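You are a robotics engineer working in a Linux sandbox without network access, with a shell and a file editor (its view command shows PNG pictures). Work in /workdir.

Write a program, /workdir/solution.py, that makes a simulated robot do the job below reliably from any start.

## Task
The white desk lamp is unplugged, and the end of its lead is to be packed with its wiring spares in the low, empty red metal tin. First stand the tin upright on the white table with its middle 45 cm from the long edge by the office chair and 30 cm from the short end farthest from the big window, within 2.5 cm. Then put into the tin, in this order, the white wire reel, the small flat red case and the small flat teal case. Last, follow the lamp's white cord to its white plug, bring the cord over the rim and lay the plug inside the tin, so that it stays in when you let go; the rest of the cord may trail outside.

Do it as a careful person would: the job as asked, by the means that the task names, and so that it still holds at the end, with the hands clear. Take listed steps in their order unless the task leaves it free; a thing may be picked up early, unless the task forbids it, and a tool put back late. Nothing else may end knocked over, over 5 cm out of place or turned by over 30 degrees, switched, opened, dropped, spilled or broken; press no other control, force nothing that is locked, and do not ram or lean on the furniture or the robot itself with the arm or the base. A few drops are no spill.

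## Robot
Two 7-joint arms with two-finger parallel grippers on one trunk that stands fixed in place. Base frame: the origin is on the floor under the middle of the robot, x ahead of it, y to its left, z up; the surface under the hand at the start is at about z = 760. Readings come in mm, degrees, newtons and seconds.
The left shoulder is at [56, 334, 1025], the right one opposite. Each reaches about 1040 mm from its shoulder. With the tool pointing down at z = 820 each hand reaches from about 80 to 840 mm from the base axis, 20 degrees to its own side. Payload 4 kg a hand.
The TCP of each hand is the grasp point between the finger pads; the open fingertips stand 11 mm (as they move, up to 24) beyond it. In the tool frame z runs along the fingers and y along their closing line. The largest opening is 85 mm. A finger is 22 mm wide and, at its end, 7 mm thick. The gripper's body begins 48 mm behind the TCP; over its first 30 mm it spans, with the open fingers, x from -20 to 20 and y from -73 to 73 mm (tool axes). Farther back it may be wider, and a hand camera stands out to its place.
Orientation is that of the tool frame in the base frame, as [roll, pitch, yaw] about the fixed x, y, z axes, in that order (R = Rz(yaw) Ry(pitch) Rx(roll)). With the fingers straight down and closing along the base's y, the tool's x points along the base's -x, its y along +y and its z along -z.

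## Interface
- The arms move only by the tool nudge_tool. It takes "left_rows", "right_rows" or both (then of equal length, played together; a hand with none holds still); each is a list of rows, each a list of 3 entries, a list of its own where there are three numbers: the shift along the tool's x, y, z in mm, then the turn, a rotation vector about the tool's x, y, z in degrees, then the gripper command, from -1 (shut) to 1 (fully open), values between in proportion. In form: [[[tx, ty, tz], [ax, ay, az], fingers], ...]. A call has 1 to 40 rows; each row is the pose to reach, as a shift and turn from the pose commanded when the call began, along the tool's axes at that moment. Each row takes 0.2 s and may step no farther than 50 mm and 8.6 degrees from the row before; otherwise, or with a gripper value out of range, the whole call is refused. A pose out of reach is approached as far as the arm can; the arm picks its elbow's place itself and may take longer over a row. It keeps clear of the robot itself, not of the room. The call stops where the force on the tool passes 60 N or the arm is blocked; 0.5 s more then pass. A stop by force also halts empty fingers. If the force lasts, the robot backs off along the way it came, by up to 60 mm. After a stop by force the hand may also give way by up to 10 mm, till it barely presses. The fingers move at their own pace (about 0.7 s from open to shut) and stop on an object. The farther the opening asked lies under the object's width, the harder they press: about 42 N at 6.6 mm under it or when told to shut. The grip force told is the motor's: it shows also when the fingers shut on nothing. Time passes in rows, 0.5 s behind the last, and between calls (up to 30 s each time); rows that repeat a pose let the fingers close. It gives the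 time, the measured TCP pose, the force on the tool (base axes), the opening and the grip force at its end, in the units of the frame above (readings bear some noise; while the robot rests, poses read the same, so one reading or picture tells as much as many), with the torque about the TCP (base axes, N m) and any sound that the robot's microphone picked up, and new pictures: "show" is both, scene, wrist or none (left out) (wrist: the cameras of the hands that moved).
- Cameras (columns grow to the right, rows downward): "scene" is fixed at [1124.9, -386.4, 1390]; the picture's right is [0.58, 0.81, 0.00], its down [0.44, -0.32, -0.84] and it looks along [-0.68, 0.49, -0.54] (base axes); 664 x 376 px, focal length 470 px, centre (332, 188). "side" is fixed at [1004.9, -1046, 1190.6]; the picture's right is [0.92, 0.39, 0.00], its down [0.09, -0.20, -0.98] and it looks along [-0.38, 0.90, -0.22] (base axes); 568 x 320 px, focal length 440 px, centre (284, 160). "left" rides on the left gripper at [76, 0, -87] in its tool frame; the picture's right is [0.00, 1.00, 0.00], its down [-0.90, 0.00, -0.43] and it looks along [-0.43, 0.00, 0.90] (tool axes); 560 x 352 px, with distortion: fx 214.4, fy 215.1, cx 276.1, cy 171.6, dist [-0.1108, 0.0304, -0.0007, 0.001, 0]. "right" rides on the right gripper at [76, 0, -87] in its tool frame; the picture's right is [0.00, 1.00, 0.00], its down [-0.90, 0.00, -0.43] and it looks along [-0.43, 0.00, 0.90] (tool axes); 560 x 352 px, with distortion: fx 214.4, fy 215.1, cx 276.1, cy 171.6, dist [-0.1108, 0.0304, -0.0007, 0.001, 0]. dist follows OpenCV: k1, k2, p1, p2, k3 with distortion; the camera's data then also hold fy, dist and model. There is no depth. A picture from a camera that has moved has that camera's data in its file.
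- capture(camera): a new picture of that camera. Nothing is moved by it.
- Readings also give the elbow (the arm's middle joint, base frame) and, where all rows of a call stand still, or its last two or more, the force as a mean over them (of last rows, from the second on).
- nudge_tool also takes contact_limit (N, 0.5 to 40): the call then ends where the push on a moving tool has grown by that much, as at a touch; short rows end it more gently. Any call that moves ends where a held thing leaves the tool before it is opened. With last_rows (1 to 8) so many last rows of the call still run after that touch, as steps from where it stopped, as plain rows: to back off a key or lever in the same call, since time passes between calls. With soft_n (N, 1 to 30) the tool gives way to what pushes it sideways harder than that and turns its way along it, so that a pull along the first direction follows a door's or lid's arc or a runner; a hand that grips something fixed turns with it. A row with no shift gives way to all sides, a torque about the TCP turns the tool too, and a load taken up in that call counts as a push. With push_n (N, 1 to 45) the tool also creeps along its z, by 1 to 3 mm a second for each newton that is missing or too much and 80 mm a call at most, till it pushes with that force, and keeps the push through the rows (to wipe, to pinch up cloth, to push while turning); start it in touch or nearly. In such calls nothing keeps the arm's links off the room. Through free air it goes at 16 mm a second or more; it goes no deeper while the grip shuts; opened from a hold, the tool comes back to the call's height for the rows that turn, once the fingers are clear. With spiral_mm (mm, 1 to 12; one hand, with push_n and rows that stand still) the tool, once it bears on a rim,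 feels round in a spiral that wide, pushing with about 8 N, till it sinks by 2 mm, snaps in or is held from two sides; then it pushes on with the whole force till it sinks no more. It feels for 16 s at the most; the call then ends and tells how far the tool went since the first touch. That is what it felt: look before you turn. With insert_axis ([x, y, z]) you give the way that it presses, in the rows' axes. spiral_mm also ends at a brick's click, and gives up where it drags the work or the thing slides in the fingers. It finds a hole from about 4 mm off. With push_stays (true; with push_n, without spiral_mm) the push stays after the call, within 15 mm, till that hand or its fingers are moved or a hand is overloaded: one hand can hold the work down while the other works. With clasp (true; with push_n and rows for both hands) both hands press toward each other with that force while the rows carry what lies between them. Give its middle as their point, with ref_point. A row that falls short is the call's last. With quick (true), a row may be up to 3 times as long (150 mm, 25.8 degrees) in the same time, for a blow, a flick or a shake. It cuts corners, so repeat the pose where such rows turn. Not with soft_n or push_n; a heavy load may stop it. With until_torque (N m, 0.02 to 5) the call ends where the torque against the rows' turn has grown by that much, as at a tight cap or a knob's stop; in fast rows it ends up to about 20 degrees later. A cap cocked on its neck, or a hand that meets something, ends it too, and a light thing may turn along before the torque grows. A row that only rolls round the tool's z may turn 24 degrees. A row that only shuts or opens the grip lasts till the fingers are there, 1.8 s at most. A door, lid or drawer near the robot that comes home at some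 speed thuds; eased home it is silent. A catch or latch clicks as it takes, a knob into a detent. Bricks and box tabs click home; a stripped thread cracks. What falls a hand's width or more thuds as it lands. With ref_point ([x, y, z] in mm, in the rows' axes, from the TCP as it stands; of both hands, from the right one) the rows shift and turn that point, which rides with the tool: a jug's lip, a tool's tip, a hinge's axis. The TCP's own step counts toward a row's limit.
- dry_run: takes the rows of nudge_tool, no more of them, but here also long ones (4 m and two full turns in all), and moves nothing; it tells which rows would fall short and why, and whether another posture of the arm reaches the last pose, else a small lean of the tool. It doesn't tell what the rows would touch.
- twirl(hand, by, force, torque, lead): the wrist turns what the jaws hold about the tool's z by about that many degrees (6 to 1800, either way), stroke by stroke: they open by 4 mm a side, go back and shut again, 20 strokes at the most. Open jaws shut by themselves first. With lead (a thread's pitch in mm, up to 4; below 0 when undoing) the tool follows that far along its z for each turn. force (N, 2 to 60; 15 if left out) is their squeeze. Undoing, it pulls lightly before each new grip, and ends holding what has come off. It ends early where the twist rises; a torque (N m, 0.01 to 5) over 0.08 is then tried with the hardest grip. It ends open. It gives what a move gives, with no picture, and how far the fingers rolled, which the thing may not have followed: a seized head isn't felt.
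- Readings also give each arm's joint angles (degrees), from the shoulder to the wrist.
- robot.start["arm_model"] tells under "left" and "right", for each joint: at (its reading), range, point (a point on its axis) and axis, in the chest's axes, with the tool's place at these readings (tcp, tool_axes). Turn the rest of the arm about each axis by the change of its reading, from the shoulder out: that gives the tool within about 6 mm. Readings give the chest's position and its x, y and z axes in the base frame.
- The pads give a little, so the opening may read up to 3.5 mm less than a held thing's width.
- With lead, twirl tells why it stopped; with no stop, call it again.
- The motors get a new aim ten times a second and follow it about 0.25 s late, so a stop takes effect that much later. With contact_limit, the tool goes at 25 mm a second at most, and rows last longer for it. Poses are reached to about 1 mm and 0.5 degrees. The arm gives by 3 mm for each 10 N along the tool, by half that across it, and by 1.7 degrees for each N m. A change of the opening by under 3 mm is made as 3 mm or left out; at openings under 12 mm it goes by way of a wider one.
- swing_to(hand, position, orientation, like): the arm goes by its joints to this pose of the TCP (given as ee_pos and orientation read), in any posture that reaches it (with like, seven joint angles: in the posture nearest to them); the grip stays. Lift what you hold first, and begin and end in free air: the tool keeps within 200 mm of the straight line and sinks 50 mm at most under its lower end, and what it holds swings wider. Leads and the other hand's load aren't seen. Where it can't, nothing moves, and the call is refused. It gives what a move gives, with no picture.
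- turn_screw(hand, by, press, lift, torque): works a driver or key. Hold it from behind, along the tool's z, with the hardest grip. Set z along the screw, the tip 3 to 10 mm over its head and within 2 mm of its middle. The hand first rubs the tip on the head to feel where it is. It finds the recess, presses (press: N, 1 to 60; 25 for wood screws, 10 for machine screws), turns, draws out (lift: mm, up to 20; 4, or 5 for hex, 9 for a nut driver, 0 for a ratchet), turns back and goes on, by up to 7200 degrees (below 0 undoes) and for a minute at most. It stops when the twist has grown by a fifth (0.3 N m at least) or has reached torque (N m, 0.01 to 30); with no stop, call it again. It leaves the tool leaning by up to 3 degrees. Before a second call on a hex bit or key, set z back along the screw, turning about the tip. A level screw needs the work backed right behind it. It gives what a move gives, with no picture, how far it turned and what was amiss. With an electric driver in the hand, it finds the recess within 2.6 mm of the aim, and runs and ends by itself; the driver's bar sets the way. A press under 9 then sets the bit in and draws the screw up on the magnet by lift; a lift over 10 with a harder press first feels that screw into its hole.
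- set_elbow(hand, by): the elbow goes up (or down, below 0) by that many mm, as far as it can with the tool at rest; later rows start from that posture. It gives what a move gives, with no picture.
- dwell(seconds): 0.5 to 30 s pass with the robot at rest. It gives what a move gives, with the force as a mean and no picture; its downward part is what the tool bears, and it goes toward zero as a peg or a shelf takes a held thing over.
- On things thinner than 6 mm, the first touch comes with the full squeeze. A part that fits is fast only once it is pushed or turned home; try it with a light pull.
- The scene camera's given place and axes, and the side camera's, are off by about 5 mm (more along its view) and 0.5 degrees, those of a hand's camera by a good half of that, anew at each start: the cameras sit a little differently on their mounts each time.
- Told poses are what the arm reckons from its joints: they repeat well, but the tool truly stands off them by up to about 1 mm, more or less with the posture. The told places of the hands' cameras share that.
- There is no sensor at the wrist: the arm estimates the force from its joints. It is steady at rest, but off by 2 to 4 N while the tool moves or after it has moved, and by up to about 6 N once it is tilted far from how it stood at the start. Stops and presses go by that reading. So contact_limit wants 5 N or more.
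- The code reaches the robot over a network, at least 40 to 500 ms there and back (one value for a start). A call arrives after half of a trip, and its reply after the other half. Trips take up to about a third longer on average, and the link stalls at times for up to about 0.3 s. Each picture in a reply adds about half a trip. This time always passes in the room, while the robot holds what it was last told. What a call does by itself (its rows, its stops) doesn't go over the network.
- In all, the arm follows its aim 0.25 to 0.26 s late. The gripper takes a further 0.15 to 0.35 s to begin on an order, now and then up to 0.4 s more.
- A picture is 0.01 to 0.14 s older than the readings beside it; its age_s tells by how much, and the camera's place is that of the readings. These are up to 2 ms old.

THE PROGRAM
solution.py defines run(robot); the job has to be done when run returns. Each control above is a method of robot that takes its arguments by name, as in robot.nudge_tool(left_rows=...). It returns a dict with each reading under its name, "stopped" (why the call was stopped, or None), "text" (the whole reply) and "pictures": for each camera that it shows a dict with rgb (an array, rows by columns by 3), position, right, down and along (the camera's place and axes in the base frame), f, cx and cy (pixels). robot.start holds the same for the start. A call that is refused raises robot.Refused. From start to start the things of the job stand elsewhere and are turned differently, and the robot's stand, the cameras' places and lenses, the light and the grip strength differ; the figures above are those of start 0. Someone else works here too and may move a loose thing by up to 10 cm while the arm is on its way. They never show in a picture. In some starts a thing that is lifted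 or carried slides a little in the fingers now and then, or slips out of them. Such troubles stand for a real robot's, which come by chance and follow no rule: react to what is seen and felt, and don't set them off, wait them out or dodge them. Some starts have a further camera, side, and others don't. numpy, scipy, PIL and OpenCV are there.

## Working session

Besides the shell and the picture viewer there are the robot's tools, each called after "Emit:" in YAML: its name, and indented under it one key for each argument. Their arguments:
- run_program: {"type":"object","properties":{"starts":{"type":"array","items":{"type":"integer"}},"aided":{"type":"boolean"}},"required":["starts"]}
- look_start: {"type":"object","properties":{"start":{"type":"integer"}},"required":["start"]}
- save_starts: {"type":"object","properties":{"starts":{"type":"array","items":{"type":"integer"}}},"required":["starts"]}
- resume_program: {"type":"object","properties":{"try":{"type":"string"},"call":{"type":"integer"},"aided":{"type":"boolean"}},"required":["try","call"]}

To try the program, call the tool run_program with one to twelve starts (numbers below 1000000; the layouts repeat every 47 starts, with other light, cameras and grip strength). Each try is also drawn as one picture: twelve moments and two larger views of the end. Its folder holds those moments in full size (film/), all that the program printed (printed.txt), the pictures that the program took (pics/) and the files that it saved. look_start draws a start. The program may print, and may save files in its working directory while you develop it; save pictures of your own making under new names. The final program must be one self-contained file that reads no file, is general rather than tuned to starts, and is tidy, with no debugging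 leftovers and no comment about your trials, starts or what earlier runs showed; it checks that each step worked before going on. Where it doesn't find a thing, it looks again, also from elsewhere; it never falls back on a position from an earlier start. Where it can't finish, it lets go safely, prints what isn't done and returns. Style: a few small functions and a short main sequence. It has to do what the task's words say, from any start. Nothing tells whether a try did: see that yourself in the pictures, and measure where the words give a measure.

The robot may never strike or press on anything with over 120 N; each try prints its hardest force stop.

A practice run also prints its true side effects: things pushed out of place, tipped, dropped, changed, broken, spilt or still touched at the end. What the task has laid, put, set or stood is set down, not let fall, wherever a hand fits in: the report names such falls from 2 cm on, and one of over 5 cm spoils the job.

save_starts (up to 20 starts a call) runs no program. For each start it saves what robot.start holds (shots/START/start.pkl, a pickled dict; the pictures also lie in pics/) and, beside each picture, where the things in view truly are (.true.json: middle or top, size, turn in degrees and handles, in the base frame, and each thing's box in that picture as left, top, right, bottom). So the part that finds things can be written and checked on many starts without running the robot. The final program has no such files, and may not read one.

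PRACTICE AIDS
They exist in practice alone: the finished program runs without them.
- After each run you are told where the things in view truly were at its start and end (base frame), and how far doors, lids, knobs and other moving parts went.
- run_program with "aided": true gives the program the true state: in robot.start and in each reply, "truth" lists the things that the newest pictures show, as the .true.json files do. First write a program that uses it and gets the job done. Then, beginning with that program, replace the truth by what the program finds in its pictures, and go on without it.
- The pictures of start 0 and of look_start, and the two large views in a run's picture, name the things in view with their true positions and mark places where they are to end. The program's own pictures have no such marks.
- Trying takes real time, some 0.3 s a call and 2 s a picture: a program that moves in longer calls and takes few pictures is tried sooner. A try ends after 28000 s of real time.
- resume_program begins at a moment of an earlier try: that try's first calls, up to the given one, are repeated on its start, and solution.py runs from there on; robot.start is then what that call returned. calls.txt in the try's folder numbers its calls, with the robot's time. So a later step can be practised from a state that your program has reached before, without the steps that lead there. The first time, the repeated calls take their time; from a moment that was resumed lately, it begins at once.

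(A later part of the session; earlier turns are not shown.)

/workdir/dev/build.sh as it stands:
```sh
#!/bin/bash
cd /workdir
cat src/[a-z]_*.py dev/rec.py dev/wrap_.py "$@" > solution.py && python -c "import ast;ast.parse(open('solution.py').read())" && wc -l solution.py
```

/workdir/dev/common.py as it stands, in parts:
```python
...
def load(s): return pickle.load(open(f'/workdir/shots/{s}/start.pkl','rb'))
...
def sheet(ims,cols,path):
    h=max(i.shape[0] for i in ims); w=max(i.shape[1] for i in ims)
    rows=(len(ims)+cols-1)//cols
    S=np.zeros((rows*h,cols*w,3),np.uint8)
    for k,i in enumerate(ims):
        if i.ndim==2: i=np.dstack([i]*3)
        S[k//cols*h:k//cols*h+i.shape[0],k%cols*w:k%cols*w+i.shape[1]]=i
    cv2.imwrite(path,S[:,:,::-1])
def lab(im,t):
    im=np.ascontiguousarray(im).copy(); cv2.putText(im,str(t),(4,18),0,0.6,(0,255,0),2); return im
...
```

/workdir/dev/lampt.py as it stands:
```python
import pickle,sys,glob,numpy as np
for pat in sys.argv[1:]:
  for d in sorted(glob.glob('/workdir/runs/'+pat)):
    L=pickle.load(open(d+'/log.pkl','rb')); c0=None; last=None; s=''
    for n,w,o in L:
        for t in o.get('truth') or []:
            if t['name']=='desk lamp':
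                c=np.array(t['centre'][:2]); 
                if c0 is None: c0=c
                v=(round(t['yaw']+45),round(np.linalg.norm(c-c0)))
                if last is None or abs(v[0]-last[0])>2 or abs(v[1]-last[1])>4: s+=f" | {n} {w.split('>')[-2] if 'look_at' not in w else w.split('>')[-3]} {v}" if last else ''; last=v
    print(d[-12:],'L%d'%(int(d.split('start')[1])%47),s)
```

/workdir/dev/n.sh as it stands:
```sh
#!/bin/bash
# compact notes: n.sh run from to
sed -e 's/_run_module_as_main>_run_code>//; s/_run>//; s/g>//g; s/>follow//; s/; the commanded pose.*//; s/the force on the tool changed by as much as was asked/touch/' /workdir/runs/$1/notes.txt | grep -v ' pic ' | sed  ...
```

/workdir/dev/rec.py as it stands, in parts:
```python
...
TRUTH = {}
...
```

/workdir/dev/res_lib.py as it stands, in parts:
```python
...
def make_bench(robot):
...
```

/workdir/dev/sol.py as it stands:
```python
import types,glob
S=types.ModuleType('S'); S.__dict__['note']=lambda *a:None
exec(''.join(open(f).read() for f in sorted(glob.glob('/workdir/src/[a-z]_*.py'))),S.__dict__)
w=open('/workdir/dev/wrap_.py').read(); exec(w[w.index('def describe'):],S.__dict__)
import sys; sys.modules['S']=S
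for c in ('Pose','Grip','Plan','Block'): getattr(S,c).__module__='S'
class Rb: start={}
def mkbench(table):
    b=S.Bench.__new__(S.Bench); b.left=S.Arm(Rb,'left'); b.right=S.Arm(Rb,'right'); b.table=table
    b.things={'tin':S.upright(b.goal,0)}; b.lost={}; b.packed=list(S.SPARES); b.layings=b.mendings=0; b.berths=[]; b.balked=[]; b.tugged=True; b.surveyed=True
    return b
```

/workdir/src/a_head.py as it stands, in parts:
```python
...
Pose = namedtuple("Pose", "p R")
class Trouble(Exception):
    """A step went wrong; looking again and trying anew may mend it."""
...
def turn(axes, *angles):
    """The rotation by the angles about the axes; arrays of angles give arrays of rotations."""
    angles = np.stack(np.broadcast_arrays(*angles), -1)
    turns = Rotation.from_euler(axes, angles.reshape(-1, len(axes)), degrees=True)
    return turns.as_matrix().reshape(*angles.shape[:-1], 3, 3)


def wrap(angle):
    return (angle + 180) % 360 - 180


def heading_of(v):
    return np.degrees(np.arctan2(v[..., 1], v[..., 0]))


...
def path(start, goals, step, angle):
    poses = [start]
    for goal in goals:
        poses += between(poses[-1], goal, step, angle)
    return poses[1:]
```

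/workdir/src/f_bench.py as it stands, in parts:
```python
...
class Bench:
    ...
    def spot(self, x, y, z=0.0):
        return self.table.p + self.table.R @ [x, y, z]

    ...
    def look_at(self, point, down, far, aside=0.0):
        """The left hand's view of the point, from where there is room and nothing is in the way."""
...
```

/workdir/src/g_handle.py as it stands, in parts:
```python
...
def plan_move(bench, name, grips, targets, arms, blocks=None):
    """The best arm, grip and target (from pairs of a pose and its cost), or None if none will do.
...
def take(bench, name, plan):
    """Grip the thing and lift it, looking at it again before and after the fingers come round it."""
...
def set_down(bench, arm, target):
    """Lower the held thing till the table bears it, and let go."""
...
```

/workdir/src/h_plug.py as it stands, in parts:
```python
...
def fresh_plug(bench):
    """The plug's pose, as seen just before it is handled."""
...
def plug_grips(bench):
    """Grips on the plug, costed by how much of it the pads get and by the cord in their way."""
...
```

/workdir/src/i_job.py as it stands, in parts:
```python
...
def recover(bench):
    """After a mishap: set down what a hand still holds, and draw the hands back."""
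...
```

Emit:
run_program:
  starts: [353,400,447,494,377,378,380,381,383,384,386,387]
  aided: true

```text
start 353: the program ran to its end; ended at 391 s after 217 calls; force stops 0; side effects: none; picture: runs/042_start353/film.png
truly, at the start (base frame, mm): scrap tin middle [537.0, 190.0, 790.0], turned 46.0 degrees; wire reel middle [682.0, -165.0, 770.0], turned 48.0 degrees; clip case middle [450.0, -57.0, 767.0], turned 28.0 degrees; washer case middle [793.0, -45.0, 767.0], turned -151.0 degrees; desk lamp plug middle [1035.0, 521.0, 780.0], turned -135.0 degrees
truly, at the end (base frame, mm): scrap tin middle [827.0, 140.0, 790.0], turned 51.0 degrees; wire reel middle [835.0, 131.0, 774.0], turned 49.0 degrees; clip case middle [837.0, 130.0, 791.0], turned 48.0 degrees; washer case middle [839.0, 128.0, 805.0], turned -132.0 degrees; desk lamp plug middle [810.0, 156.0, 815.0], turned -132.0 degrees
truly, parts that move: desk lamp head turns from 0 (shut) to 70 (open) degrees: -0 at the start, -0 to -0 on the way, -0 at the end; desk lamp switch slides from 0 (shut) to 16 (open) mm: 0 at the start, 0 to 0 on the way, 0 at the end
Trouble in laying the plug into the tin: the plug doesn't lie down in the tin.
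The tin stands at its place, packed.
END plug [-23, -2, 55] t101 lamp 22.0 layings 2

start 400: the program ran to its end; ended at 336 s after 166 calls; force stops 0; side effects: none; picture: runs/042_start400/film.png
truly, at the start (base frame, mm): scrap tin middle [537.0, 190.0, 790.0], turned 46.0 degrees; art table top top [1153.0, -403.0, 760.0], turned -45.0 degrees; wire reel middle [682.0, -165.0, 770.0], turned 48.0 degrees; clip case middle [450.0, -57.0, 767.0], turned 28.0 degrees; washer case middle [793.0, -45.0, 767.0], turned -151.0 degrees; desk lamp plug middle [1035.0, 521.0, 780.0], turned -135.0 degrees
truly, at the end (base frame, mm): scrap tin middle [819.0, 142.0, 790.0], turned 44.0 degrees; wire reel middle [826.0, 133.0, 774.0], turned 45.0 degrees; clip case middle [827.0, 132.0, 791.0], turned 40.0 degrees; washer case middle [829.0, 129.0, 805.0], turned -138.0 degrees; desk lamp plug middle [802.0, 163.0, 813.0], turned -137.0 degrees
truly, parts that move: desk lamp head turns from 0 (shut) to 70 (open) degrees: -0 at the start, -0 to -0 on the way, -0 at the end; desk lamp switch slides from 0 (shut) to 16 (open) mm: 0 at the start, 0 to 0 on the way, 0 at the end
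The tin stands at its place, packed.
END plug [-27, 1, 53] t37 lamp 32.0 layings 1

start 447: the program ran to its end; ended at 277 s after 160 calls; force stops 0; side effects: none; picture: runs/042_start447/film.png
truly, at the start (base frame, mm): scrap tin middle [537.0, 190.0, 790.0], turned 46.0 degrees; wire reel middle [682.0, -164.0, 770.0], turned 48.0 degrees; clip case middle [450.0, -57.0, 767.0], turned 28.0 degrees; washer case middle [793.0, -45.0, 767.0], turned -151.0 degrees; desk lamp plug middle [1034.0, 521.0, 780.0], turned -135.0 degrees
truly, at the end (base frame, mm): scrap tin middle [820.0, 146.0, 790.0], turned 43.0 degrees; wire reel middle [829.0, 136.0, 774.0], turned 43.0 degrees; clip case middle [828.0, 136.0, 791.0], turned 39.0 degrees; washer case middle [830.0, 133.0, 805.0], turned -139.0 degrees; desk lamp plug middle [811.0, 165.0, 821.0], turned -25.0 degrees
truly, parts that move: desk lamp head turns from 0 (shut) to 70 (open) degrees: -0 at the start, -0 to -0 on the way, -0 at the end; desk lamp switch slides from 0 (shut) to 16 (open) mm: 0 at the start, 0 to 0 on the way, 0 at the end
The tin stands at its place, packed.
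END plug [-20, 6, 61] t52 lamp 10.0 layings 1

start 494: the program ran to its end; ended at 342 s after 169 calls; force stops 0; side effects: none; picture: runs/042_start494/film.png
truly, at the start (base frame, mm): scrap tin middle [537.0, 190.0, 790.0], turned 46.0 degrees; wire reel middle [682.0, -165.0, 770.0], turned 48.0 degrees; clip case middle [450.0, -57.0, 767.0], turned 28.0 degrees; washer case middle [793.0, -45.0, 767.0], turned -151.0 degrees; desk lamp plug middle [1035.0, 521.0, 780.0], turned -135.0 degrees
truly, at the end (base frame, mm): scrap tin middle [817.0, 142.0, 790.0], turned 44.0 degrees; wire reel middle [825.0, 133.0, 774.0], turned 44.0 degrees; clip case middle [825.0, 132.0, 791.0], turned 40.0 degrees; washer case middle [827.0, 130.0, 805.0], turned -140.0 degrees; desk lamp plug middle [804.0, 167.0, 817.0], turned -159.0 degrees
truly, parts that move: desk lamp head turns from 0 (shut) to 70 (open) degrees: -0 at the start, -0 to -0 on the way, -0 at the end; desk lamp switch slides from 0 (shut) to 16 (open) mm: 0 at the start, 0 to 0 on the way, 0 at the end
The tin stands at its place, packed.
END plug [-27, 7, 57] t38 lamp 24.0 layings 1

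start 377: the program ran to its end; ended at 268 s after 161 calls; force stops 0; side effects: none; picture: runs/042_start377/film.png
truly, at the start (base frame, mm): scrap tin middle [674.0, 117.0, 790.0], turned 96.0 degrees; art table top top [1082.0, -474.0, 760.0], turned -45.0 degrees; wire reel middle [626.0, -43.0, 770.0], turned -98.0 degrees; clip case middle [480.0, 108.0, 767.0], turned 62.0 degrees; washer case middle [624.0, -284.0, 767.0], turned -58.0 degrees; desk lamp plug middle [1027.0, 380.0, 780.0], turned -155.0 degrees
truly, at the end (base frame, mm): scrap tin middle [756.0, 79.0, 790.0], turned 92.0 degrees; wire reel middle [764.0, 67.0, 774.0], turned -128.0 degrees; clip case middle [763.0, 68.0, 791.0], turned 30.0 degrees; washer case middle [764.0, 65.0, 805.0], turned 29.0 degrees; desk lamp plug middle [768.0, 96.0, 816.0], turned -131.0 degrees
truly, parts that move: desk lamp head turns from 0 (shut) to 70 (open) degrees: -0 at the start, -0 to -0 on the way, -0 at the end; desk lamp switch slides from 0 (shut) to 16 (open) mm: 0 at the start, 0 to 0 on the way, 0 at the end
The tin stands at its place, packed.
END plug [-7, 20, 56] t16 lamp 0.0 layings 1

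start 378: the program ran to its end; ended at 360 s after 172 calls; force stops 0; side effects: none; picture: runs/042_start378/film.png
truly, at the start (base frame, mm): scrap tin middle [583.0, 146.0, 790.0], turned 31.0 degrees; art table top top [1082.0, -473.0, 760.0], turned -45.0 degrees; wire reel middle [469.0, 66.0, 770.0], turned -165.0 degrees; clip case middle [375.0, -50.0, 767.0], turned -121.0 degrees; washer case middle [674.0, -225.0, 767.0], turned -139.0 degrees; desk lamp plug middle [970.0, 456.0, 781.0], turned 50.0 degrees
truly, at the end (base frame, mm): scrap tin middle [761.0, 78.0, 790.0], turned 27.0 degrees; wire reel middle [769.0, 67.0, 774.0], turned 168.0 degrees; clip case middle [768.0, 67.0, 791.0], turned -150.0 degrees; washer case middle [769.0, 65.0, 805.0], turned -149.0 degrees; desk lamp plug middle [758.0, 99.0, 812.0], turned 107.0 degrees
truly, parts that move: desk lamp head turns from 0 (shut) to 70 (open) degrees: -0 at the start, -0 to -0 on the way, -0 at the end; desk lamp switch slides from 0 (shut) to 16 (open) mm: 0 at the start, 0 to 0 on the way, 0 at the end
Trouble in putting the teal case into the tin: the teal case isn't as it was last seen.
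The tin stands at its place, packed.
END plug [-19, 9, 52] t8 lamp 0.0 layings 1

start 380: the program ran to its end; ended at 301 s after 170 calls; force stops 0; side effects: none; picture: runs/042_start380/film.png
truly, at the start (base frame, mm): scrap tin middle [494.0, 43.0, 790.0], turned 76.0 degrees; art table top top [1082.0, -403.0, 760.0], turned -45.0 degrees; wire reel middle [330.0, -22.0, 770.0], turned 67.0 degrees; clip case middle [395.0, 121.0, 767.0], turned 49.0 degrees; washer case middle [612.0, -306.0, 767.0], turned 23.0 degrees; desk lamp plug middle [970.0, 527.0, 781.0], turned 53.0 degrees
truly, at the end (base frame, mm): scrap tin middle [755.0, 154.0, 790.0], turned 87.0 degrees; wire reel middle [764.0, 143.0, 774.0], turned 69.0 degrees; clip case middle [763.0, 142.0, 791.0], turned 35.0 degrees; washer case middle [764.0, 141.0, 805.0], turned 35.0 degrees; desk lamp plug middle [750.0, 174.0, 812.0], turned 112.0 degrees
truly, parts that move: desk lamp head turns from 0 (shut) to 70 (open) degrees: -0 at the start, -0 to -0 on the way, -0 at the end; desk lamp switch slides from 0 (shut) to 16 (open) mm: 0 at the start, 0 to 0 on the way, 0 at the end
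The tin stands at its place, packed.
END plug [-19, 9, 52] t8 lamp 0.0 layings 1

start 381: the program ran to its end; ended at 287 s after 153 calls; force stops 0; side effects: none; picture: runs/042_start381/film.png
truly, at the start (base frame, mm): scrap tin middle [685.0, 129.0, 790.0], turned -138.0 degrees; wire reel middle [585.0, -216.0, 770.0], turned 135.0 degrees; clip case middle [704.0, -100.0, 767.0], turned -28.0 degrees; washer case middle [835.0, -172.0, 767.0], turned 95.0 degrees; desk lamp plug middle [752.0, 320.0, 781.0], turned 106.0 degrees
truly, at the end (base frame, mm): scrap tin middle [821.0, 72.0, 790.0], turned -142.0 degrees; wire reel middle [832.0, 63.0, 774.0], turned 136.0 degrees; clip case middle [830.0, 64.0, 791.0], turned 45.0 degrees; washer case middle [833.0, 62.0, 805.0], turned 47.0 degrees; desk lamp plug middle [803.0, 91.0, 817.0], turned 155.0 degrees
truly, parts that move: desk lamp head turns from 0 (shut) to 70 (open) degrees: -0 at the start, -0 to -0 on the way, -0 at the end; desk lamp switch slides from 0 (shut) to 16 (open) mm: 0 at the start, 0 to 0 on the way, 0 at the end
The tin stands at its place, packed.
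END plug [-26, -3, 57] t24 lamp 0.0 layings 1

start 383: the program ran to its end; ended at 533 s after 276 calls; force stops 0; side effects: none; picture: runs/042_start383/film.png
truly, at the start (base frame, mm): scrap tin middle [350.0, -46.0, 790.0], turned 5.0 degrees; wire reel middle [721.0, -114.0, 770.0], turned 37.0 degrees; clip case middle [612.0, -141.0, 767.0], turned -63.0 degrees; washer case middle [600.0, -33.0, 767.0], turned 80.0 degrees; desk lamp plug middle [925.0, 390.0, 781.0], turned -135.0 degrees
truly, at the end (base frame, mm): scrap tin middle [746.0, 78.0, 790.0], turned 35.0 degrees; wire reel middle [750.0, 67.0, 774.0], turned -3.0 degrees; clip case middle [750.0, 66.0, 791.0], turned -162.0 degrees; washer case middle [748.0, 64.0, 805.0], turned 15.0 degrees; desk lamp plug middle [745.0, 103.0, 827.0], turned -90.0 degrees
truly, parts that move: desk lamp head turns from 0 (shut) to 70 (open) degrees: -0 at the start, -0 to -0 on the way, -0 at the end; desk lamp switch slides from 0 (shut) to 16 (open) mm: 0 at the start, 0 to 0 on the way, 0 at the end
Trouble in laying the plug into the tin: the plug doesn't lie down in the tin.
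Trouble in laying the plug into the tin: the plug doesn't lie down in the tin.
Trouble in laying the plug into the tin: the plug doesn't lie down in the tin.
The tin stands at its place, packed.
END plug [-21, 13, 67] t155 lamp 0.0 layings 4

start 384: the program ran to its end; ended at 700 s after 333 calls; force stops 0; side effects: none; picture: runs/042_start384/film.png
truly, at the start (base frame, mm): scrap tin middle [682.0, -24.0, 790.0], turned 41.0 degrees; art table top top [1153.0, -473.0, 760.0], turned -45.0 degrees; wire reel middle [813.0, -155.0, 770.0], turned 161.0 degrees; clip case middle [499.0, -45.0, 767.0], turned -122.0 degrees; washer case middle [815.0, -261.0, 767.0], turned -21.0 degrees; desk lamp plug middle [1040.0, 458.0, 781.0], turned 22.0 degrees; thread spool middle [785.0, -389.0, 782.0], turned -45.0 degrees
truly, at the end (base frame, mm): scrap tin middle [834.0, 78.0, 790.0], turned 40.0 degrees; art table top top [1153.0, -473.0, 760.0], turned -45.0 degrees; wire reel middle [839.0, 65.0, 774.0], turned 85.0 degrees; clip case middle [840.0, 67.0, 791.0], turned -149.0 degrees; washer case middle [842.0, 64.0, 805.0], turned 32.0 degrees; desk lamp plug middle [829.0, 100.0, 813.0], turned 111.0 degrees
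truly, parts that move: desk lamp head turns from 0 (shut) to 70 (open) degrees: -0 at the start, -0 to -0 on the way, -0 at the end; desk lamp switch slides from 0 (shut) to 16 (open) mm: 0 at the start, 0 to 0 on the way, 0 at the end; stapler arm turns from 0 (shut) to 9 (open) degrees: -0 at the start, -0 to -0 on the way, -0 at the end
Trouble in laying the plug into the tin: the grip on the plug is 0 mm wide.
Trouble in laying the plug into the tin: the fingers met something at the plug.
Trouble in laying the plug into the tin: the fingers met something at the plug.
Trouble in laying the plug into the tin: the fingers met something at the plug.
Trouble in laying the plug into the tin: the plug doesn't lie down in the tin.
Trouble in laying the plug into the tin: the plug doesn't go down into the tin.
The tin stands at its place, packed.
END plug [-21, 9, 53] t28 lamp 0.0 layings 2

start 386: the program ran to its end; ended at 565 s after 275 calls; force stops 0; side effects: none; picture: runs/042_start386/film.png
truly, at the start (base frame, mm): scrap tin middle [721.0, -74.0, 790.0], turned -10.0 degrees; art table top top [1117.0, -438.0, 760.0], turned -45.0 degrees; wire reel middle [586.0, -276.0, 770.0], turned -26.0 degrees; clip case middle [495.0, 197.0, 767.0], turned 62.0 degrees; washer case middle [598.0, -152.0, 767.0], turned -25.0 degrees; desk lamp plug middle [932.0, 107.0, 779.0], turned 32.0 degrees
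truly, at the end (base frame, mm): scrap tin middle [777.0, 109.0, 790.0], turned 0.0 degrees; art table top top [1117.0, -438.0, 760.0], turned -45.0 degrees; wire reel middle [784.0, 97.0, 774.0], turned -34.0 degrees; clip case middle [785.0, 100.0, 791.0], turned 35.0 degrees; washer case middle [785.0, 95.0, 805.0], turned 27.0 degrees; desk lamp plug middle [760.0, 126.0, 823.0], turned 87.0 degrees
truly, parts that move: desk lamp head turns from 0 (shut) to 70 (open) degrees: -0 at the start, -0 to -0 on the way, -0 at the end; desk lamp switch slides from 0 (shut) to 16 (open) mm: 0 at the start, 0 to 0 on the way, 0 at the end; stapler arm turns from 0 (shut) to 9 (open) degrees: -0 at the start, -0 to -0 on the way, -0 at the end
Trouble in laying the plug into the tin: the plug left the fingers.
Trouble in laying the plug into the tin: the plug doesn't lie down in the tin.
Trouble in laying the plug into the tin: the plug doesn't lie down in the tin.
The tin stands at its place, packed.
END plug [-24, -3, 63] t2 lamp 40.0 layings 3

start 387: the program ran to its end; ended at 332 s after 193 calls; force stops 0; side effects: none; picture: runs/042_start387/film.png
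truly, at the start (base frame, mm): scrap tin middle [520.0, 30.0, 790.0], turned 158.0 degrees; art table top top [1082.0, -403.0, 760.0], turned -45.0 degrees; wire reel middle [328.0, -3.0, 770.0], turned 134.0 degrees; clip case middle [492.0, -164.0, 767.0], turned -59.0 degrees; washer case middle [777.0, -194.0, 767.0], turned 50.0 degrees; desk lamp plug middle [773.0, 272.0, 781.0], turned 72.0 degrees
truly, at the end (base frame, mm): scrap tin middle [750.0, 147.0, 790.0], turned 175.0 degrees; art table top top [1082.0, -403.0, 760.0], turned -45.0 degrees; wire reel middle [758.0, 136.0, 774.0], turned 136.0 degrees; clip case middle [758.0, 138.0, 791.0], turned -136.0 degrees; washer case middle [760.0, 136.0, 805.0], turned 44.0 degrees; desk lamp plug middle [727.0, 167.0, 821.0], turned 77.0 degrees
truly, parts that move: desk lamp head turns from 0 (shut) to 70 (open) degrees: -0 at the start, -0 to -0 on the way, -0 at the end; desk lamp switch slides from 0 (shut) to 16 (open) mm: 0 at the start, 0 to 0 on the way, 0 at the end
Trouble in putting the reel into the tin: the reel isn't as it was last seen.
The tin stands at its place, packed.
END plug [-30, -5, 61] t11 lamp 0.0 layings 1
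```

```bash
cd /workdir/dev; cat > t75.py <<'E'
from common import *
from sol import S
import re
ims={}; res={}
for d in sorted(glob.glob('/workdir/runs/03[5-8]_*')+glob.glob('/workdir/runs/042_*')+glob.glob('/workdir/runs/01[3-6]_*')):
    k=int(d.split('start')[1])%47
    if not os.path.exists(d+'/log.pkl'): continue
    N=open(d+'/notes.txt').read()
    if d.split('/')[-1]>'03':
        m=re.findall(r'in tin:.*plug \[(-?\d+), (-?\d+), (\d+)\]',N); l=re.findall(r'lamp (-?[\d.]+)',open(d+'/printed.txt').read())
        if m: res.setdefault(k,[]).append(m[-1][2]+('/'+str(int(float(l[-1]))) if l and 3<abs(float(l[-1]))<200 else ''))
    if k in ims: continue
    L=pickle.load(open(d+'/log.pkl','rb'))
    V=[o['pictures']['left'] for n,w,o in L if 'cord_views' in w][:3]
    T=[t for n,w,o in L[:14] for t in o.get('truth') or [] if t['name']=='desk lamp']
    if len(V)<3: continue
    tops=[o['pictures']['left'] for n,w,o in L if 'inspect_plug' in w][:1]
    if not tops: continue
    ims[k]=tops[0]['rgb'][0:300,110:470]
sheet([lab(cv2.resize(ims[k],(270,225),interpolation=cv2.INTER_AREA),f'L{k} '+' '.join(res.get(k,[]))) for k in sorted(ims)],7,'/workdir/tmp/a.png')
E
python t75.py; grep -h "side effects" ../runs/036_start195/* 2>/dev/null | head -2
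```

```text
(no output)
```

View /workdir/tmp/a.png

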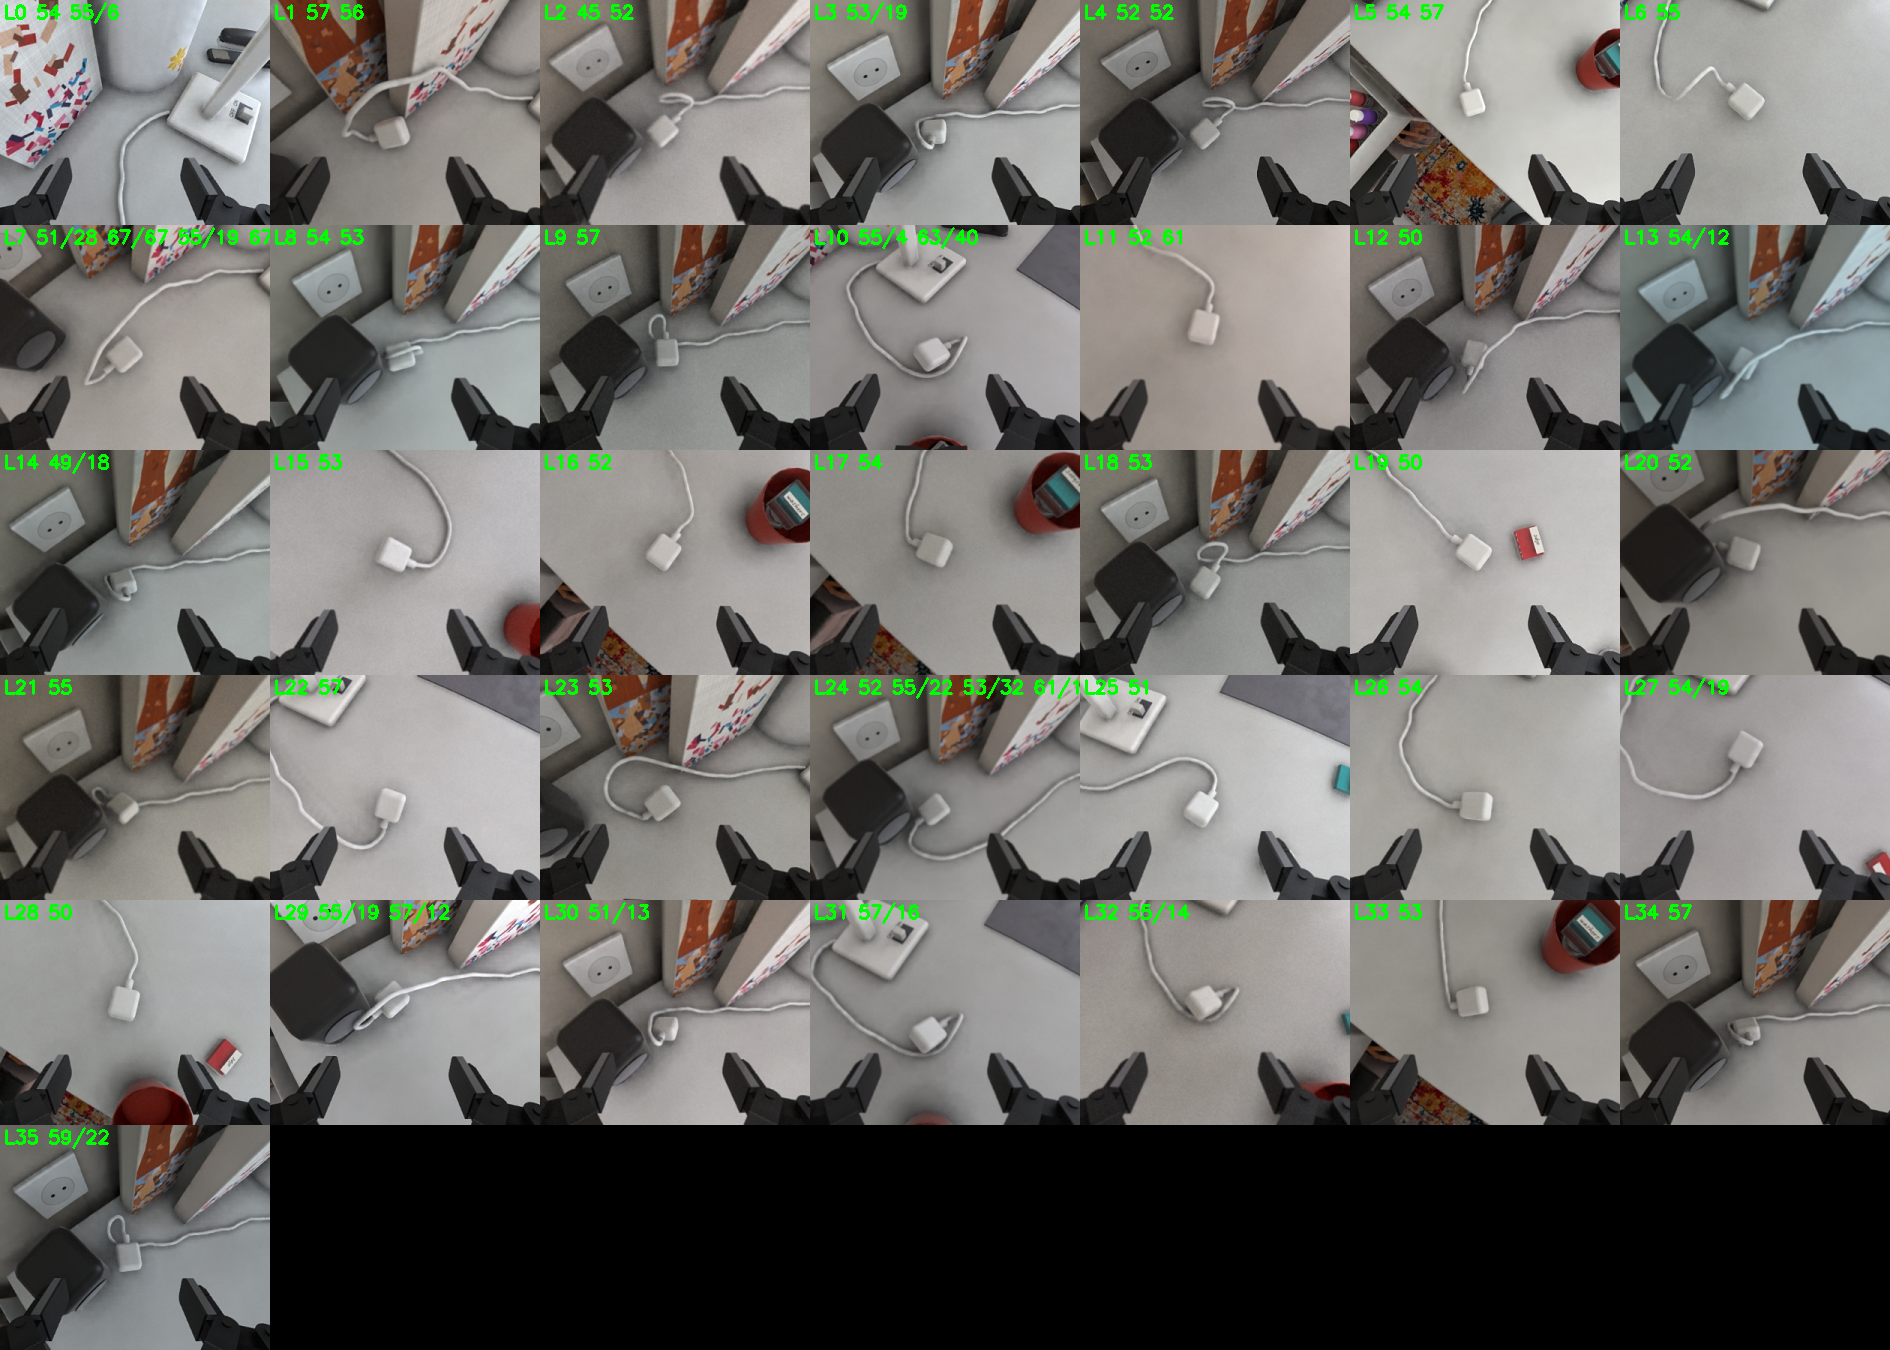

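```bash
cd /workdir/dev; for s in 400 378 383 386; do echo $s; grep -nE "fetch_plug.*let_go.*move|lay_plug>fresh_plug.*pic|pic.*lay_plug>.*fresh" ../runs/042_start$s/notes.txt | cut -c1-100 | head -6; done; for s in 383 386 387 400; do echo == $s; bash n.sh 042_start$s | grep -E '^>> (fetch|tow|lay|find)|   plan.*strain|   plug \[|   in tin.*plug .-?[0-9]{1,2}, -?[0-9]{1,2},' | sed 's/reel.*teal case/teal/; s/score.*//' | uniq | cut -c1-200; done; python lampt.py '042_*' | grep '|'
```

```text
400
153:97 pic ['left'] attempt>g>lay_plug>fresh_plug>inspect_plug>look_at>look
156:100 pic ['left'] attempt>g>lay_plug>fresh_plug>inspect_plug>look_at>look
158:102 pic ['left'] attempt>g>lay_plug>fresh_plug>inspect_plug>look_at>look
183:120 g>fetch_plug>set_down>let_go>move>follow l t 240.2 [759.9, 244.0, 846.8] [179.7, -49.9, 70.8
187:124 pic ['left'] attempt>g>lay_plug>fresh_plug>inspect_plug>look_at>look
192:129 pic ['left'] attempt>g>lay_plug>fresh_plug>inspect_plug>look_at>look
378
180:107 pic ['left'] attempt>g>lay_plug>fresh_plug>inspect_plug>look_at>look
184:111 pic ['left'] attempt>g>lay_plug>fresh_plug>inspect_plug>look_at>look
189:116 pic ['left'] attempt>g>lay_plug>fresh_plug>inspect_plug>look_at>look
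212:132 g>fetch_plug>set_down>let_go>move>follow l t 272.8 [756.3, 221.5, 870.0] [169.0, -37.6, 79.9
214:134 pic ['left'] attempt>g>lay_plug>fresh_plug>inspect_plug>look_at>look
218:138 pic ['left'] attempt>g>lay_plug>fresh_plug>inspect_plug>look_at>look
383
139:88 pic ['left'] attempt>g>lay_plug>fresh_plug>inspect_plug>look_at>look
144:93 pic ['left'] attempt>g>lay_plug>fresh_plug>inspect_plug>look_at>look
149:98 pic ['left'] attempt>g>lay_plug>fresh_plug>inspect_plug>look_at>look
168:110 g>fetch_plug>set_down>let_go>move>follow l t 195.6 [780.1, 212.3, 869.6] [166.5, -40.0, 84.4
170:112 pic ['left'] attempt>g>lay_plug>fresh_plug>inspect_plug>look_at>look
174:116 pic ['left'] attempt>g>lay_plug>fresh_plug>inspect_plug>look_at>look
386
140:89 pic ['left'] attempt>g>lay_plug>fresh_plug>inspect_plug>look_at>look
144:93 pic ['left'] attempt>g>lay_plug>fresh_plug>inspect_plug>look_at>look
150:99 pic ['left'] attempt>g>lay_plug>fresh_plug>inspect_plug>look_at>look
214:146 g>fetch_plug>set_down>let_go>move>follow l t 287.6 [800.6, 375.7, 864.5] [-175.5, -51.4, -80
218:150 pic ['left'] attempt>g>lay_plug>fresh_plug>inspect_plug>look_at>look
223:155 pic ['left'] attempt>g>lay_plug>fresh_plug>inspect_plug>look_at>look
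== 383
>> lay_plug
   plug [198.4 795.1  33.9] boot 180.5 pitch -4.9 roll -5.2 up 1.0 
   plan ('left', 66, 22.2, [282.0, 451.0, 68.0], 'mark', -44.0) end askew 8 tip -5,-8 tilt 53 lean 0 twist 50 gap 30 BERTH yaw 150 dip 15 roll 30 tilt 23 lean -15 twist 21 strain 108
>> fetch_plug
   plan ('left', 66, 14.6, [191.0, 649.0, 32.0], 'mark', -54.9) end askew 0 tip -15,9 tilt 41 lean 10 twist 57 gap 30 strain 4
   plug [194.  701.5  22.8] boot 192.3 pitch 4.0 roll 67.5 up 0.4 
   plan ('left', 48, 13.1, [282.0, 451.0, 65.0], 'mark', -43.8) face askew 0 tip -15,-4 tilt 23 lean -22 twist 37 gap 30 BERTH yaw -15 dip 30 roll 90 tilt 18 lean -0 twist 130 strain 107
   in tin: teal [15, 1, 45] t0 plug [-15, 22, 78] t103 tin-goal [-2.2 -1. ] tilt 0
>> lay_plug
   in tin: teal [15, 1, 45] t0 plug [-15, 22, 78] t103 tin-goal [-2.2 -1. ] tilt 0
   plan ('left', 66, 17.6, [277.0, 451.0, 66.0], 'mark', -59.3) end askew 8 tip 0,-8 tilt 32 lean -4 twist 52 gap 23 BERTH yaw 30 dip 15 roll 75 tilt 15 lean 15 twist 85 strain 46
   in tin: teal [16, -1, 45] t0 plug [-18, 25, 74] t91 tin-goal [-2.2  3. ] tilt 0
>> lay_plug
   in tin: teal [16, -1, 45] t0 plug [-18, 25, 74] t91 tin-goal [-2.2  3. ] tilt 0
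   plan ('left', 66, 23.8, [275.0, 454.0, 59.0], 'mark', -61.0) end askew 8 tip 10,-8 tilt 56 lean -8 twist 49 gap 20 BERTH yaw 90 dip 15 roll 15 tilt 26 lean 15 twist 138 strain 106
   in tin: teal [15, -4, 45] t0 plug [-17, 18, 68] t86 tin-goal [-5.2  4. ] tilt 0
>> lay_plug
   in tin: teal [15, -4, 45] t0 plug [-17, 18, 68] t86 tin-goal [-5.2  4. ] tilt 0
   plan ('left', 66, 20.4, [273.0, 453.0, 65.0], 'mark', -75.6) end askew 8 tip 5,-8 tilt 17 lean -10 twist 86 gap 15 BERTH yaw 165 dip 15 roll 30 tilt 44 lean -15 twist 27 strain 126
   in tin: teal [13, -6, 45] t0 plug [-21, 13, 67] t155 tin-goal [-4.2  3. ] tilt 0
== 386
>> lay_plug
   plug [408.6 559.8  30.5] boot -14.8 pitch -24.8 roll 1.1 up 0.9 
   plan ('left', 60, 21.4, [278.0, 451.0, 64.0], 'mark', -45.8) side askew 11 tip 15,9 tilt 48 lean -1 twist 35 gap 30 BERTH yaw -0 dip 0 roll 0 tilt 72 lean 0 twist 36 strain 32
>> fetch_plug
   plan ('left', 60, 21.4, [209.0, 610.0, 30.0], 'mark', -62.2) side askew 0 tip 15,9 tilt 48 lean -1 twist 35 gap 30 strain 17
>> lay_plug
>> find_plug
   plug [427.6 555.4  29.1] boot -5.3 pitch -32.5 roll 2.8 up 0.8 
   plan ('left', 60, 14.8, [278.0, 451.0, 71.0], 'mark', -61.6) side askew 0 tip 10,-4 tilt 51 lean -3 twist 41 gap 27 BERTH yaw 15 dip 0 roll 0 tilt 84 lean 0 twist 22 strain 46
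>> fetch_plug
   plan ('left', 60, 12.1, [209.0, 610.0, 29.0], 'mark', -57.0) side askew 0 tip -0,-4 tilt 51 lean -3 twist 41 gap 19 strain 23
   plug [219.1 613.2  27.4] boot -57.9 pitch -19.8 roll 0.1 up 0.9 
   plan ('left', 60, 22.8, [278.0, 451.0, 62.0], 'mark', -27.8) side askew 18 tip 5,9 tilt 18 lean -15 twist 106 gap 30 BERTH yaw 0 dip 15 roll 0 tilt 27 lean 0 twist 36 strain 41
   in tin: teal [14, 1, 45] t0 plug [-18, 1, 60] t17 tin-goal [-2.2  5.5] tilt 0
>> lay_plug
   in tin: teal [14, 1, 45] t0 plug [-18, 1, 60] t17 tin-goal [-2.2  5.5] tilt 0
   plan ('left', 60, 8.4, [274.0, 457.0, 62.0], 'mark', -26.3) side askew 8 tip 5,0 tilt 19 lean -2 twist 45 gap 14 BERTH yaw 75 dip 15 roll 0 tilt 39 lean 0 twist 39 strain 79
   in tin: teal [16, -2, 45] t0 plug [-23, -2, 66] t23 tin-goal [-2.2  6.5] tilt 0
>> lay_plug
   in tin: teal [16, -2, 45] t0 plug [-23, -2, 66] t23 tin-goal [-2.2  6.5] tilt 0
   plan ('left', 60, 13.3, [273.0, 458.0, 59.0], 'mark', -39.1) side askew 8 tip 10,0 tilt 18 lean 0 twist 15 gap 21 BERTH yaw 90 dip 15 roll 0 tilt 51 lean 0 twist 54 strain 70
   in tin: teal [16, -2, 45] t0 plug [-24, -3, 63] t2 tin-goal [-2.2  6.5] tilt 0
== 387
   plug [228.  557.3  31.4] boot 25.7 pitch -9.3 roll -0.0 up 1.0 
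>> fetch_plug
   plan ('left', 60, 2.4, [173.0, 617.0, 31.0], 'mark', -26.0) side askew 0 tip -5,9 tilt 15 lean 0 twist 14 gap 30 strain 2
>> fetch_near teal case
>> lay_plug
   plug [171.1 616.   31.3] boot 12.3 pitch -6.9 roll 0.2 up 1.0 
   plan ('left', 60, 5.5, [281.0, 453.0, 62.0], 'mark', 0.3) side askew 0 tip 15,9 tilt 5 lean -0 twist 34 gap 30 BERTH yaw -0 dip 15 roll 0 tilt 27 lean 0 twist 36 strain 54
   in tin: teal [15, 1, 45] t0 plug [-30, -5, 61] t11 tin-goal [-0.9  3.5] tilt 0
== 400
>> lay_plug
   plug [179.6 869.7  29.2] boot 181.6 pitch -20.2 roll -0.4 up 0.9 
   plan ('left', 78, 52.5, [279.0, 453.0, 65.0], 'mark', -102.7) end askew 18 tip 10,-8 tilt 77 lean 7 twist 50 gap 10 BERTH yaw 165 dip 15 roll 30 tilt 44 lean -15 twist 27 strain 107
>> fetch_plug
   plan ('left', 40, 43.0, [177.0, 619.0, 29.0], 'mark', -85.7) CORD askew 0 tip -32,-13 tilt 50 lean -0 twist 22 gap 12 strain 9
   plug [195.9 622.7  22.3] boot 170.1 pitch 48.0 roll -1.5 up 0.7 
   plan ('left', 66, 23.4, [279.0, 453.0, 62.0], 'mark', -32.9) side askew 25 tip 10,4 tilt 25 lean -25 twist 49 gap 30 BERTH yaw 180 dip 30 roll 0 tilt 18 lean 0 twist 36 strain 30
   in tin: teal [16, -1, 45] t0 plug [-27, 1, 53] t37 tin-goal [-0.3  1.3] tilt 0
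042_start353 L24  | 127 inspect_plug (16, 20) | 198 lower_plug (22, 28)
042_start386 L10  | 150 inspect_plug (9, 11) | 173 lower_plug (40, 55)
042_start400 L24  | 124 inspect_plug (13, 15) | 145 lower_plug (32, 41)
042_start447 L24  | 125 inspect_plug (10, 12)
042_start494 L24  | 126 inspect_plug (10, 11) | 148 lower_plug (24, 30)
```

```bash
cd /workdir/dev; cat > res7.py <<'E'
def state(robot, bench, tag):
    p = bench.things["plug"]; robot.capture(camera="scene")
    print(tag, ((p.p - bench.table.p) @ bench.table.R).round(), "boot", round(wrap(heading_of(p.R[:, 0]) + 45)), "pitch", round(np.degrees(np.arcsin(p.R[2, 0]))), "up", p.R[2, 2].round(1), "lamp", TRUTH.get("desk lamp", {}).get("yaw", 0) + 45)
def turn_by(bench, deg):
    plug = bench.things["plug"]
    flat = turn("ZY", heading_of(plug.R[:, 0]), 15)
    targets = [(Pose(bench.spot(x, y, 32), turn("z", deg + d) @ flat), abs(d) / 2) for d in range(-20, 21, 10) for x, y in [(200, 630), (215, 610), (190, 650)]]
    plan = plan_move(bench, "plug", plug_grips(bench), targets, [bench.left])
    if plan is None: raise Trouble("no plan")
    print("   aim", round(wrap(heading_of(plan.target.R[:, 0]) + 45)), "mark", round(plan.mark))
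    take(bench, "plug", plan); set_down(bench, plan.arm, plan.target)
def RESUME(robot):
    bench = make_bench(robot); bench.lost = {}
    x = TRUTH["tin"]["centre"]; steps = STEPS
    for deg in steps + [None]:
        try:
            recover(bench); fresh_plug(bench); state(robot, bench, f"next {deg}")
            v = bench.look_at(bench.spot(260, 660), 75, 330); cv2.imwrite(f"top{robot.n:03d}.png", v.picture["rgb"][:, :, ::-1])
            if deg: turn_by(bench, deg)
        except Trouble as t: print(t)
E
mk(){ echo "STEPS=$1" > /tmp/steps.py; bash build.sh dev/res_lib.py dev/res7.py /tmp/steps.py; }; mk "[80,80,80]"; sed -n 118,122p ../runs/042_start400/calls.txt
```

```text
1645 solution.py
118 235.5 s nudge_tool
119 237.2 s nudge_tool
120 240.2 s nudge_tool
121 242.2 s nudge_tool
122 245.4 s nudge_tool
```

Emit:
resume_program:
  try: "042_start400"
  call: 120
  aided: true

```text
start 400: the program ran to its end; ended at 459 s after 111 calls; force stops 0; side effects: none; picture: runs/043_start400/film.png
truly, at the start (base frame, mm): scrap tin middle [537.0, 190.0, 790.0], turned 46.0 degrees; art table top top [1153.0, -403.0, 760.0], turned -45.0 degrees; wire reel middle [682.0, -165.0, 770.0], turned 48.0 degrees; clip case middle [450.0, -57.0, 767.0], turned 28.0 degrees; washer case middle [793.0, -45.0, 767.0], turned -151.0 degrees; desk lamp plug middle [1035.0, 521.0, 780.0], turned -135.0 degrees
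truly, at the end (base frame, mm): scrap tin middle [820.0, 142.0, 790.0], turned 44.0 degrees; wire reel middle [827.0, 133.0, 774.0], turned 45.0 degrees; clip case middle [829.0, 132.0, 791.0], turned 40.0 degrees; washer case middle [830.0, 129.0, 805.0], turned -139.0 degrees; desk lamp plug middle [856.0, 345.0, 780.0], turned -76.0 degrees; desk lamp cord middle [953.0, 302.0, 773.0]; desk lamp head middle [1048.0, 74.0, 1062.0], turned to -0.0 degrees (shut 0.0, open 70.0); desk lamp middle [1138.0, 147.0, 980.0], turned -32.0 degrees; small speaker middle [1011.0, 602.0, 815.0], turned -34.0 degrees; box canvas middle [1195.0, 389.0, 860.0], turned -45.0 degrees; box canvas middle [1174.0, 509.0, 910.0], turned -45.0 degrees; desk lamp switch middle [1125.0, 110.0, 784.0], slid to 0.0 (shut 0.0, open 16.0); acrylic paint bottle middle [742.0, 629.0, 713.0], turned -58.0 degrees; acrylic paint bottle middle [785.0, 658.0, 713.0], turned -74.0 degrees; acrylic paint bottle middle [711.0, 654.0, 713.0], turned -58.0 degrees
truly, parts that move: desk lamp head turns from 0 (shut) to 70 (open) degrees: -0 at the start, -0 to -0 on the way, -0 at the end; desk lamp switch slides from 0 (shut) to 16 (open) mm: 0 at the start, 0 to 0 on the way, 0 at the end
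next 80 [198. 622.  23.] boot 172 pitch 50 up 0.6 lamp 13.0
   aim -108 mark -18
next 80 [208. 593.  22.] boot -171 pitch 50 up 0.6 lamp 13.0
   aim -91 mark -36
next 80 [187. 639.  30.] boot -134 pitch -20 up 0.9 lamp 13.0
   aim -54 mark -13
next None [180. 616.  31.] boot -122 pitch -18 up 1.0 lamp 13.0
```

```bash
cd /workdir/dev; echo "STEPS=[-80,-80,-80,-60]" > /tmp/steps.py; bash build.sh dev/res_lib.py dev/res7.py /tmp/steps.py
```

```text
1645 solution.py
```

Emit:
resume_program:
  try: "042_start386"
  call: 146
  aided: true

```text
start 386: the program ran to its end; ended at 544 s after 148 calls; force stops 0; side effects: none; picture: runs/044_start386/film.png
truly, at the start (base frame, mm): scrap tin middle [721.0, -74.0, 790.0], turned -10.0 degrees; art table top top [1117.0, -438.0, 760.0], turned -45.0 degrees; wire reel middle [586.0, -276.0, 770.0], turned -26.0 degrees; clip case middle [495.0, 197.0, 767.0], turned 62.0 degrees; washer case middle [598.0, -152.0, 767.0], turned -25.0 degrees; desk lamp plug middle [932.0, 107.0, 779.0], turned 32.0 degrees
truly, at the end (base frame, mm): scrap tin middle [776.0, 102.0, 790.0], turned 3.0 degrees; art table top top [1117.0, -438.0, 760.0], turned -45.0 degrees; wire reel middle [783.0, 90.0, 774.0], turned -31.0 degrees; clip case middle [784.0, 93.0, 791.0], turned 38.0 degrees; washer case middle [785.0, 90.0, 805.0], turned 38.0 degrees; desk lamp plug middle [849.0, 315.0, 779.0], turned -42.0 degrees; desk lamp cord middle [939.0, 284.0, 770.0]; desk lamp head middle [1012.0, 45.0, 1062.0], turned to -0.0 degrees (shut 0.0, open 70.0); desk lamp middle [1106.0, 113.0, 980.0], turned -36.0 degrees; small speaker middle [976.0, 566.0, 815.0], turned -35.0 degrees; box canvas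 middle [1160.0, 354.0, 860.0], turned -45.0 degrees; box canvas middle [1138.0, 474.0, 910.0], turned -45.0 degrees; desk lamp switch middle [1091.0, 77.0, 784.0], slid to 0.0 (shut 0.0, open 16.0); acrylic paint bottle middle [749.0, 623.0, 713.0], turned -74.0 degrees
truly, parts that move: desk lamp head turns from 0 (shut) to 70 (open) degrees: -0 at the start, -0 to -0 on the way, -0 at the end; desk lamp switch slides from 0 (shut) to 16 (open) mm: 0 at the start, 0 to 0 on the way, 0 at the end; stapler arm turns from 0 (shut) to 9 (open) degrees: -0 at the start, -0 to -0 on the way, -0 at the end
next -80 [221. 616.  28.] boot -58 pitch -19 up 0.9 lamp 9.0
   aim -138 mark 6
the plug left the fingers
next -80 [229. 615.  27.] boot -72 pitch -21 up 0.9 lamp 9.0
   aim -152 mark 16
next -80 [230. 614.  28.] boot -75 pitch -20 up 0.9 lamp 9.0
   aim -155 mark 14
next -60 [230. 612.  27.] boot -74 pitch -21 up 0.9 lamp 9.0
   aim -134 mark 14
next None [201. 648.  28.] boot -89 pitch -21 up 0.9 lamp 9.0
```

```bash
cd /workdir/dev; python - <<'E'
from common import *
ims=[]
for r in ('043_start400','044_start386'):
    fs=sorted(glob.glob(f'/workdir/runs/{r}/**/top*.png',recursive=True))
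    row=[lab(cv2.imread(f)[0:280,100:460,::-1],r[-3:]+' '+os.path.basename(f)[:-4]) for f in fs]
    ims+=row+[row[0]*0]*(5-len(row))
sheet(ims,5,'/workdir/tmp/a.png')
E
```

```text
(no output)
```

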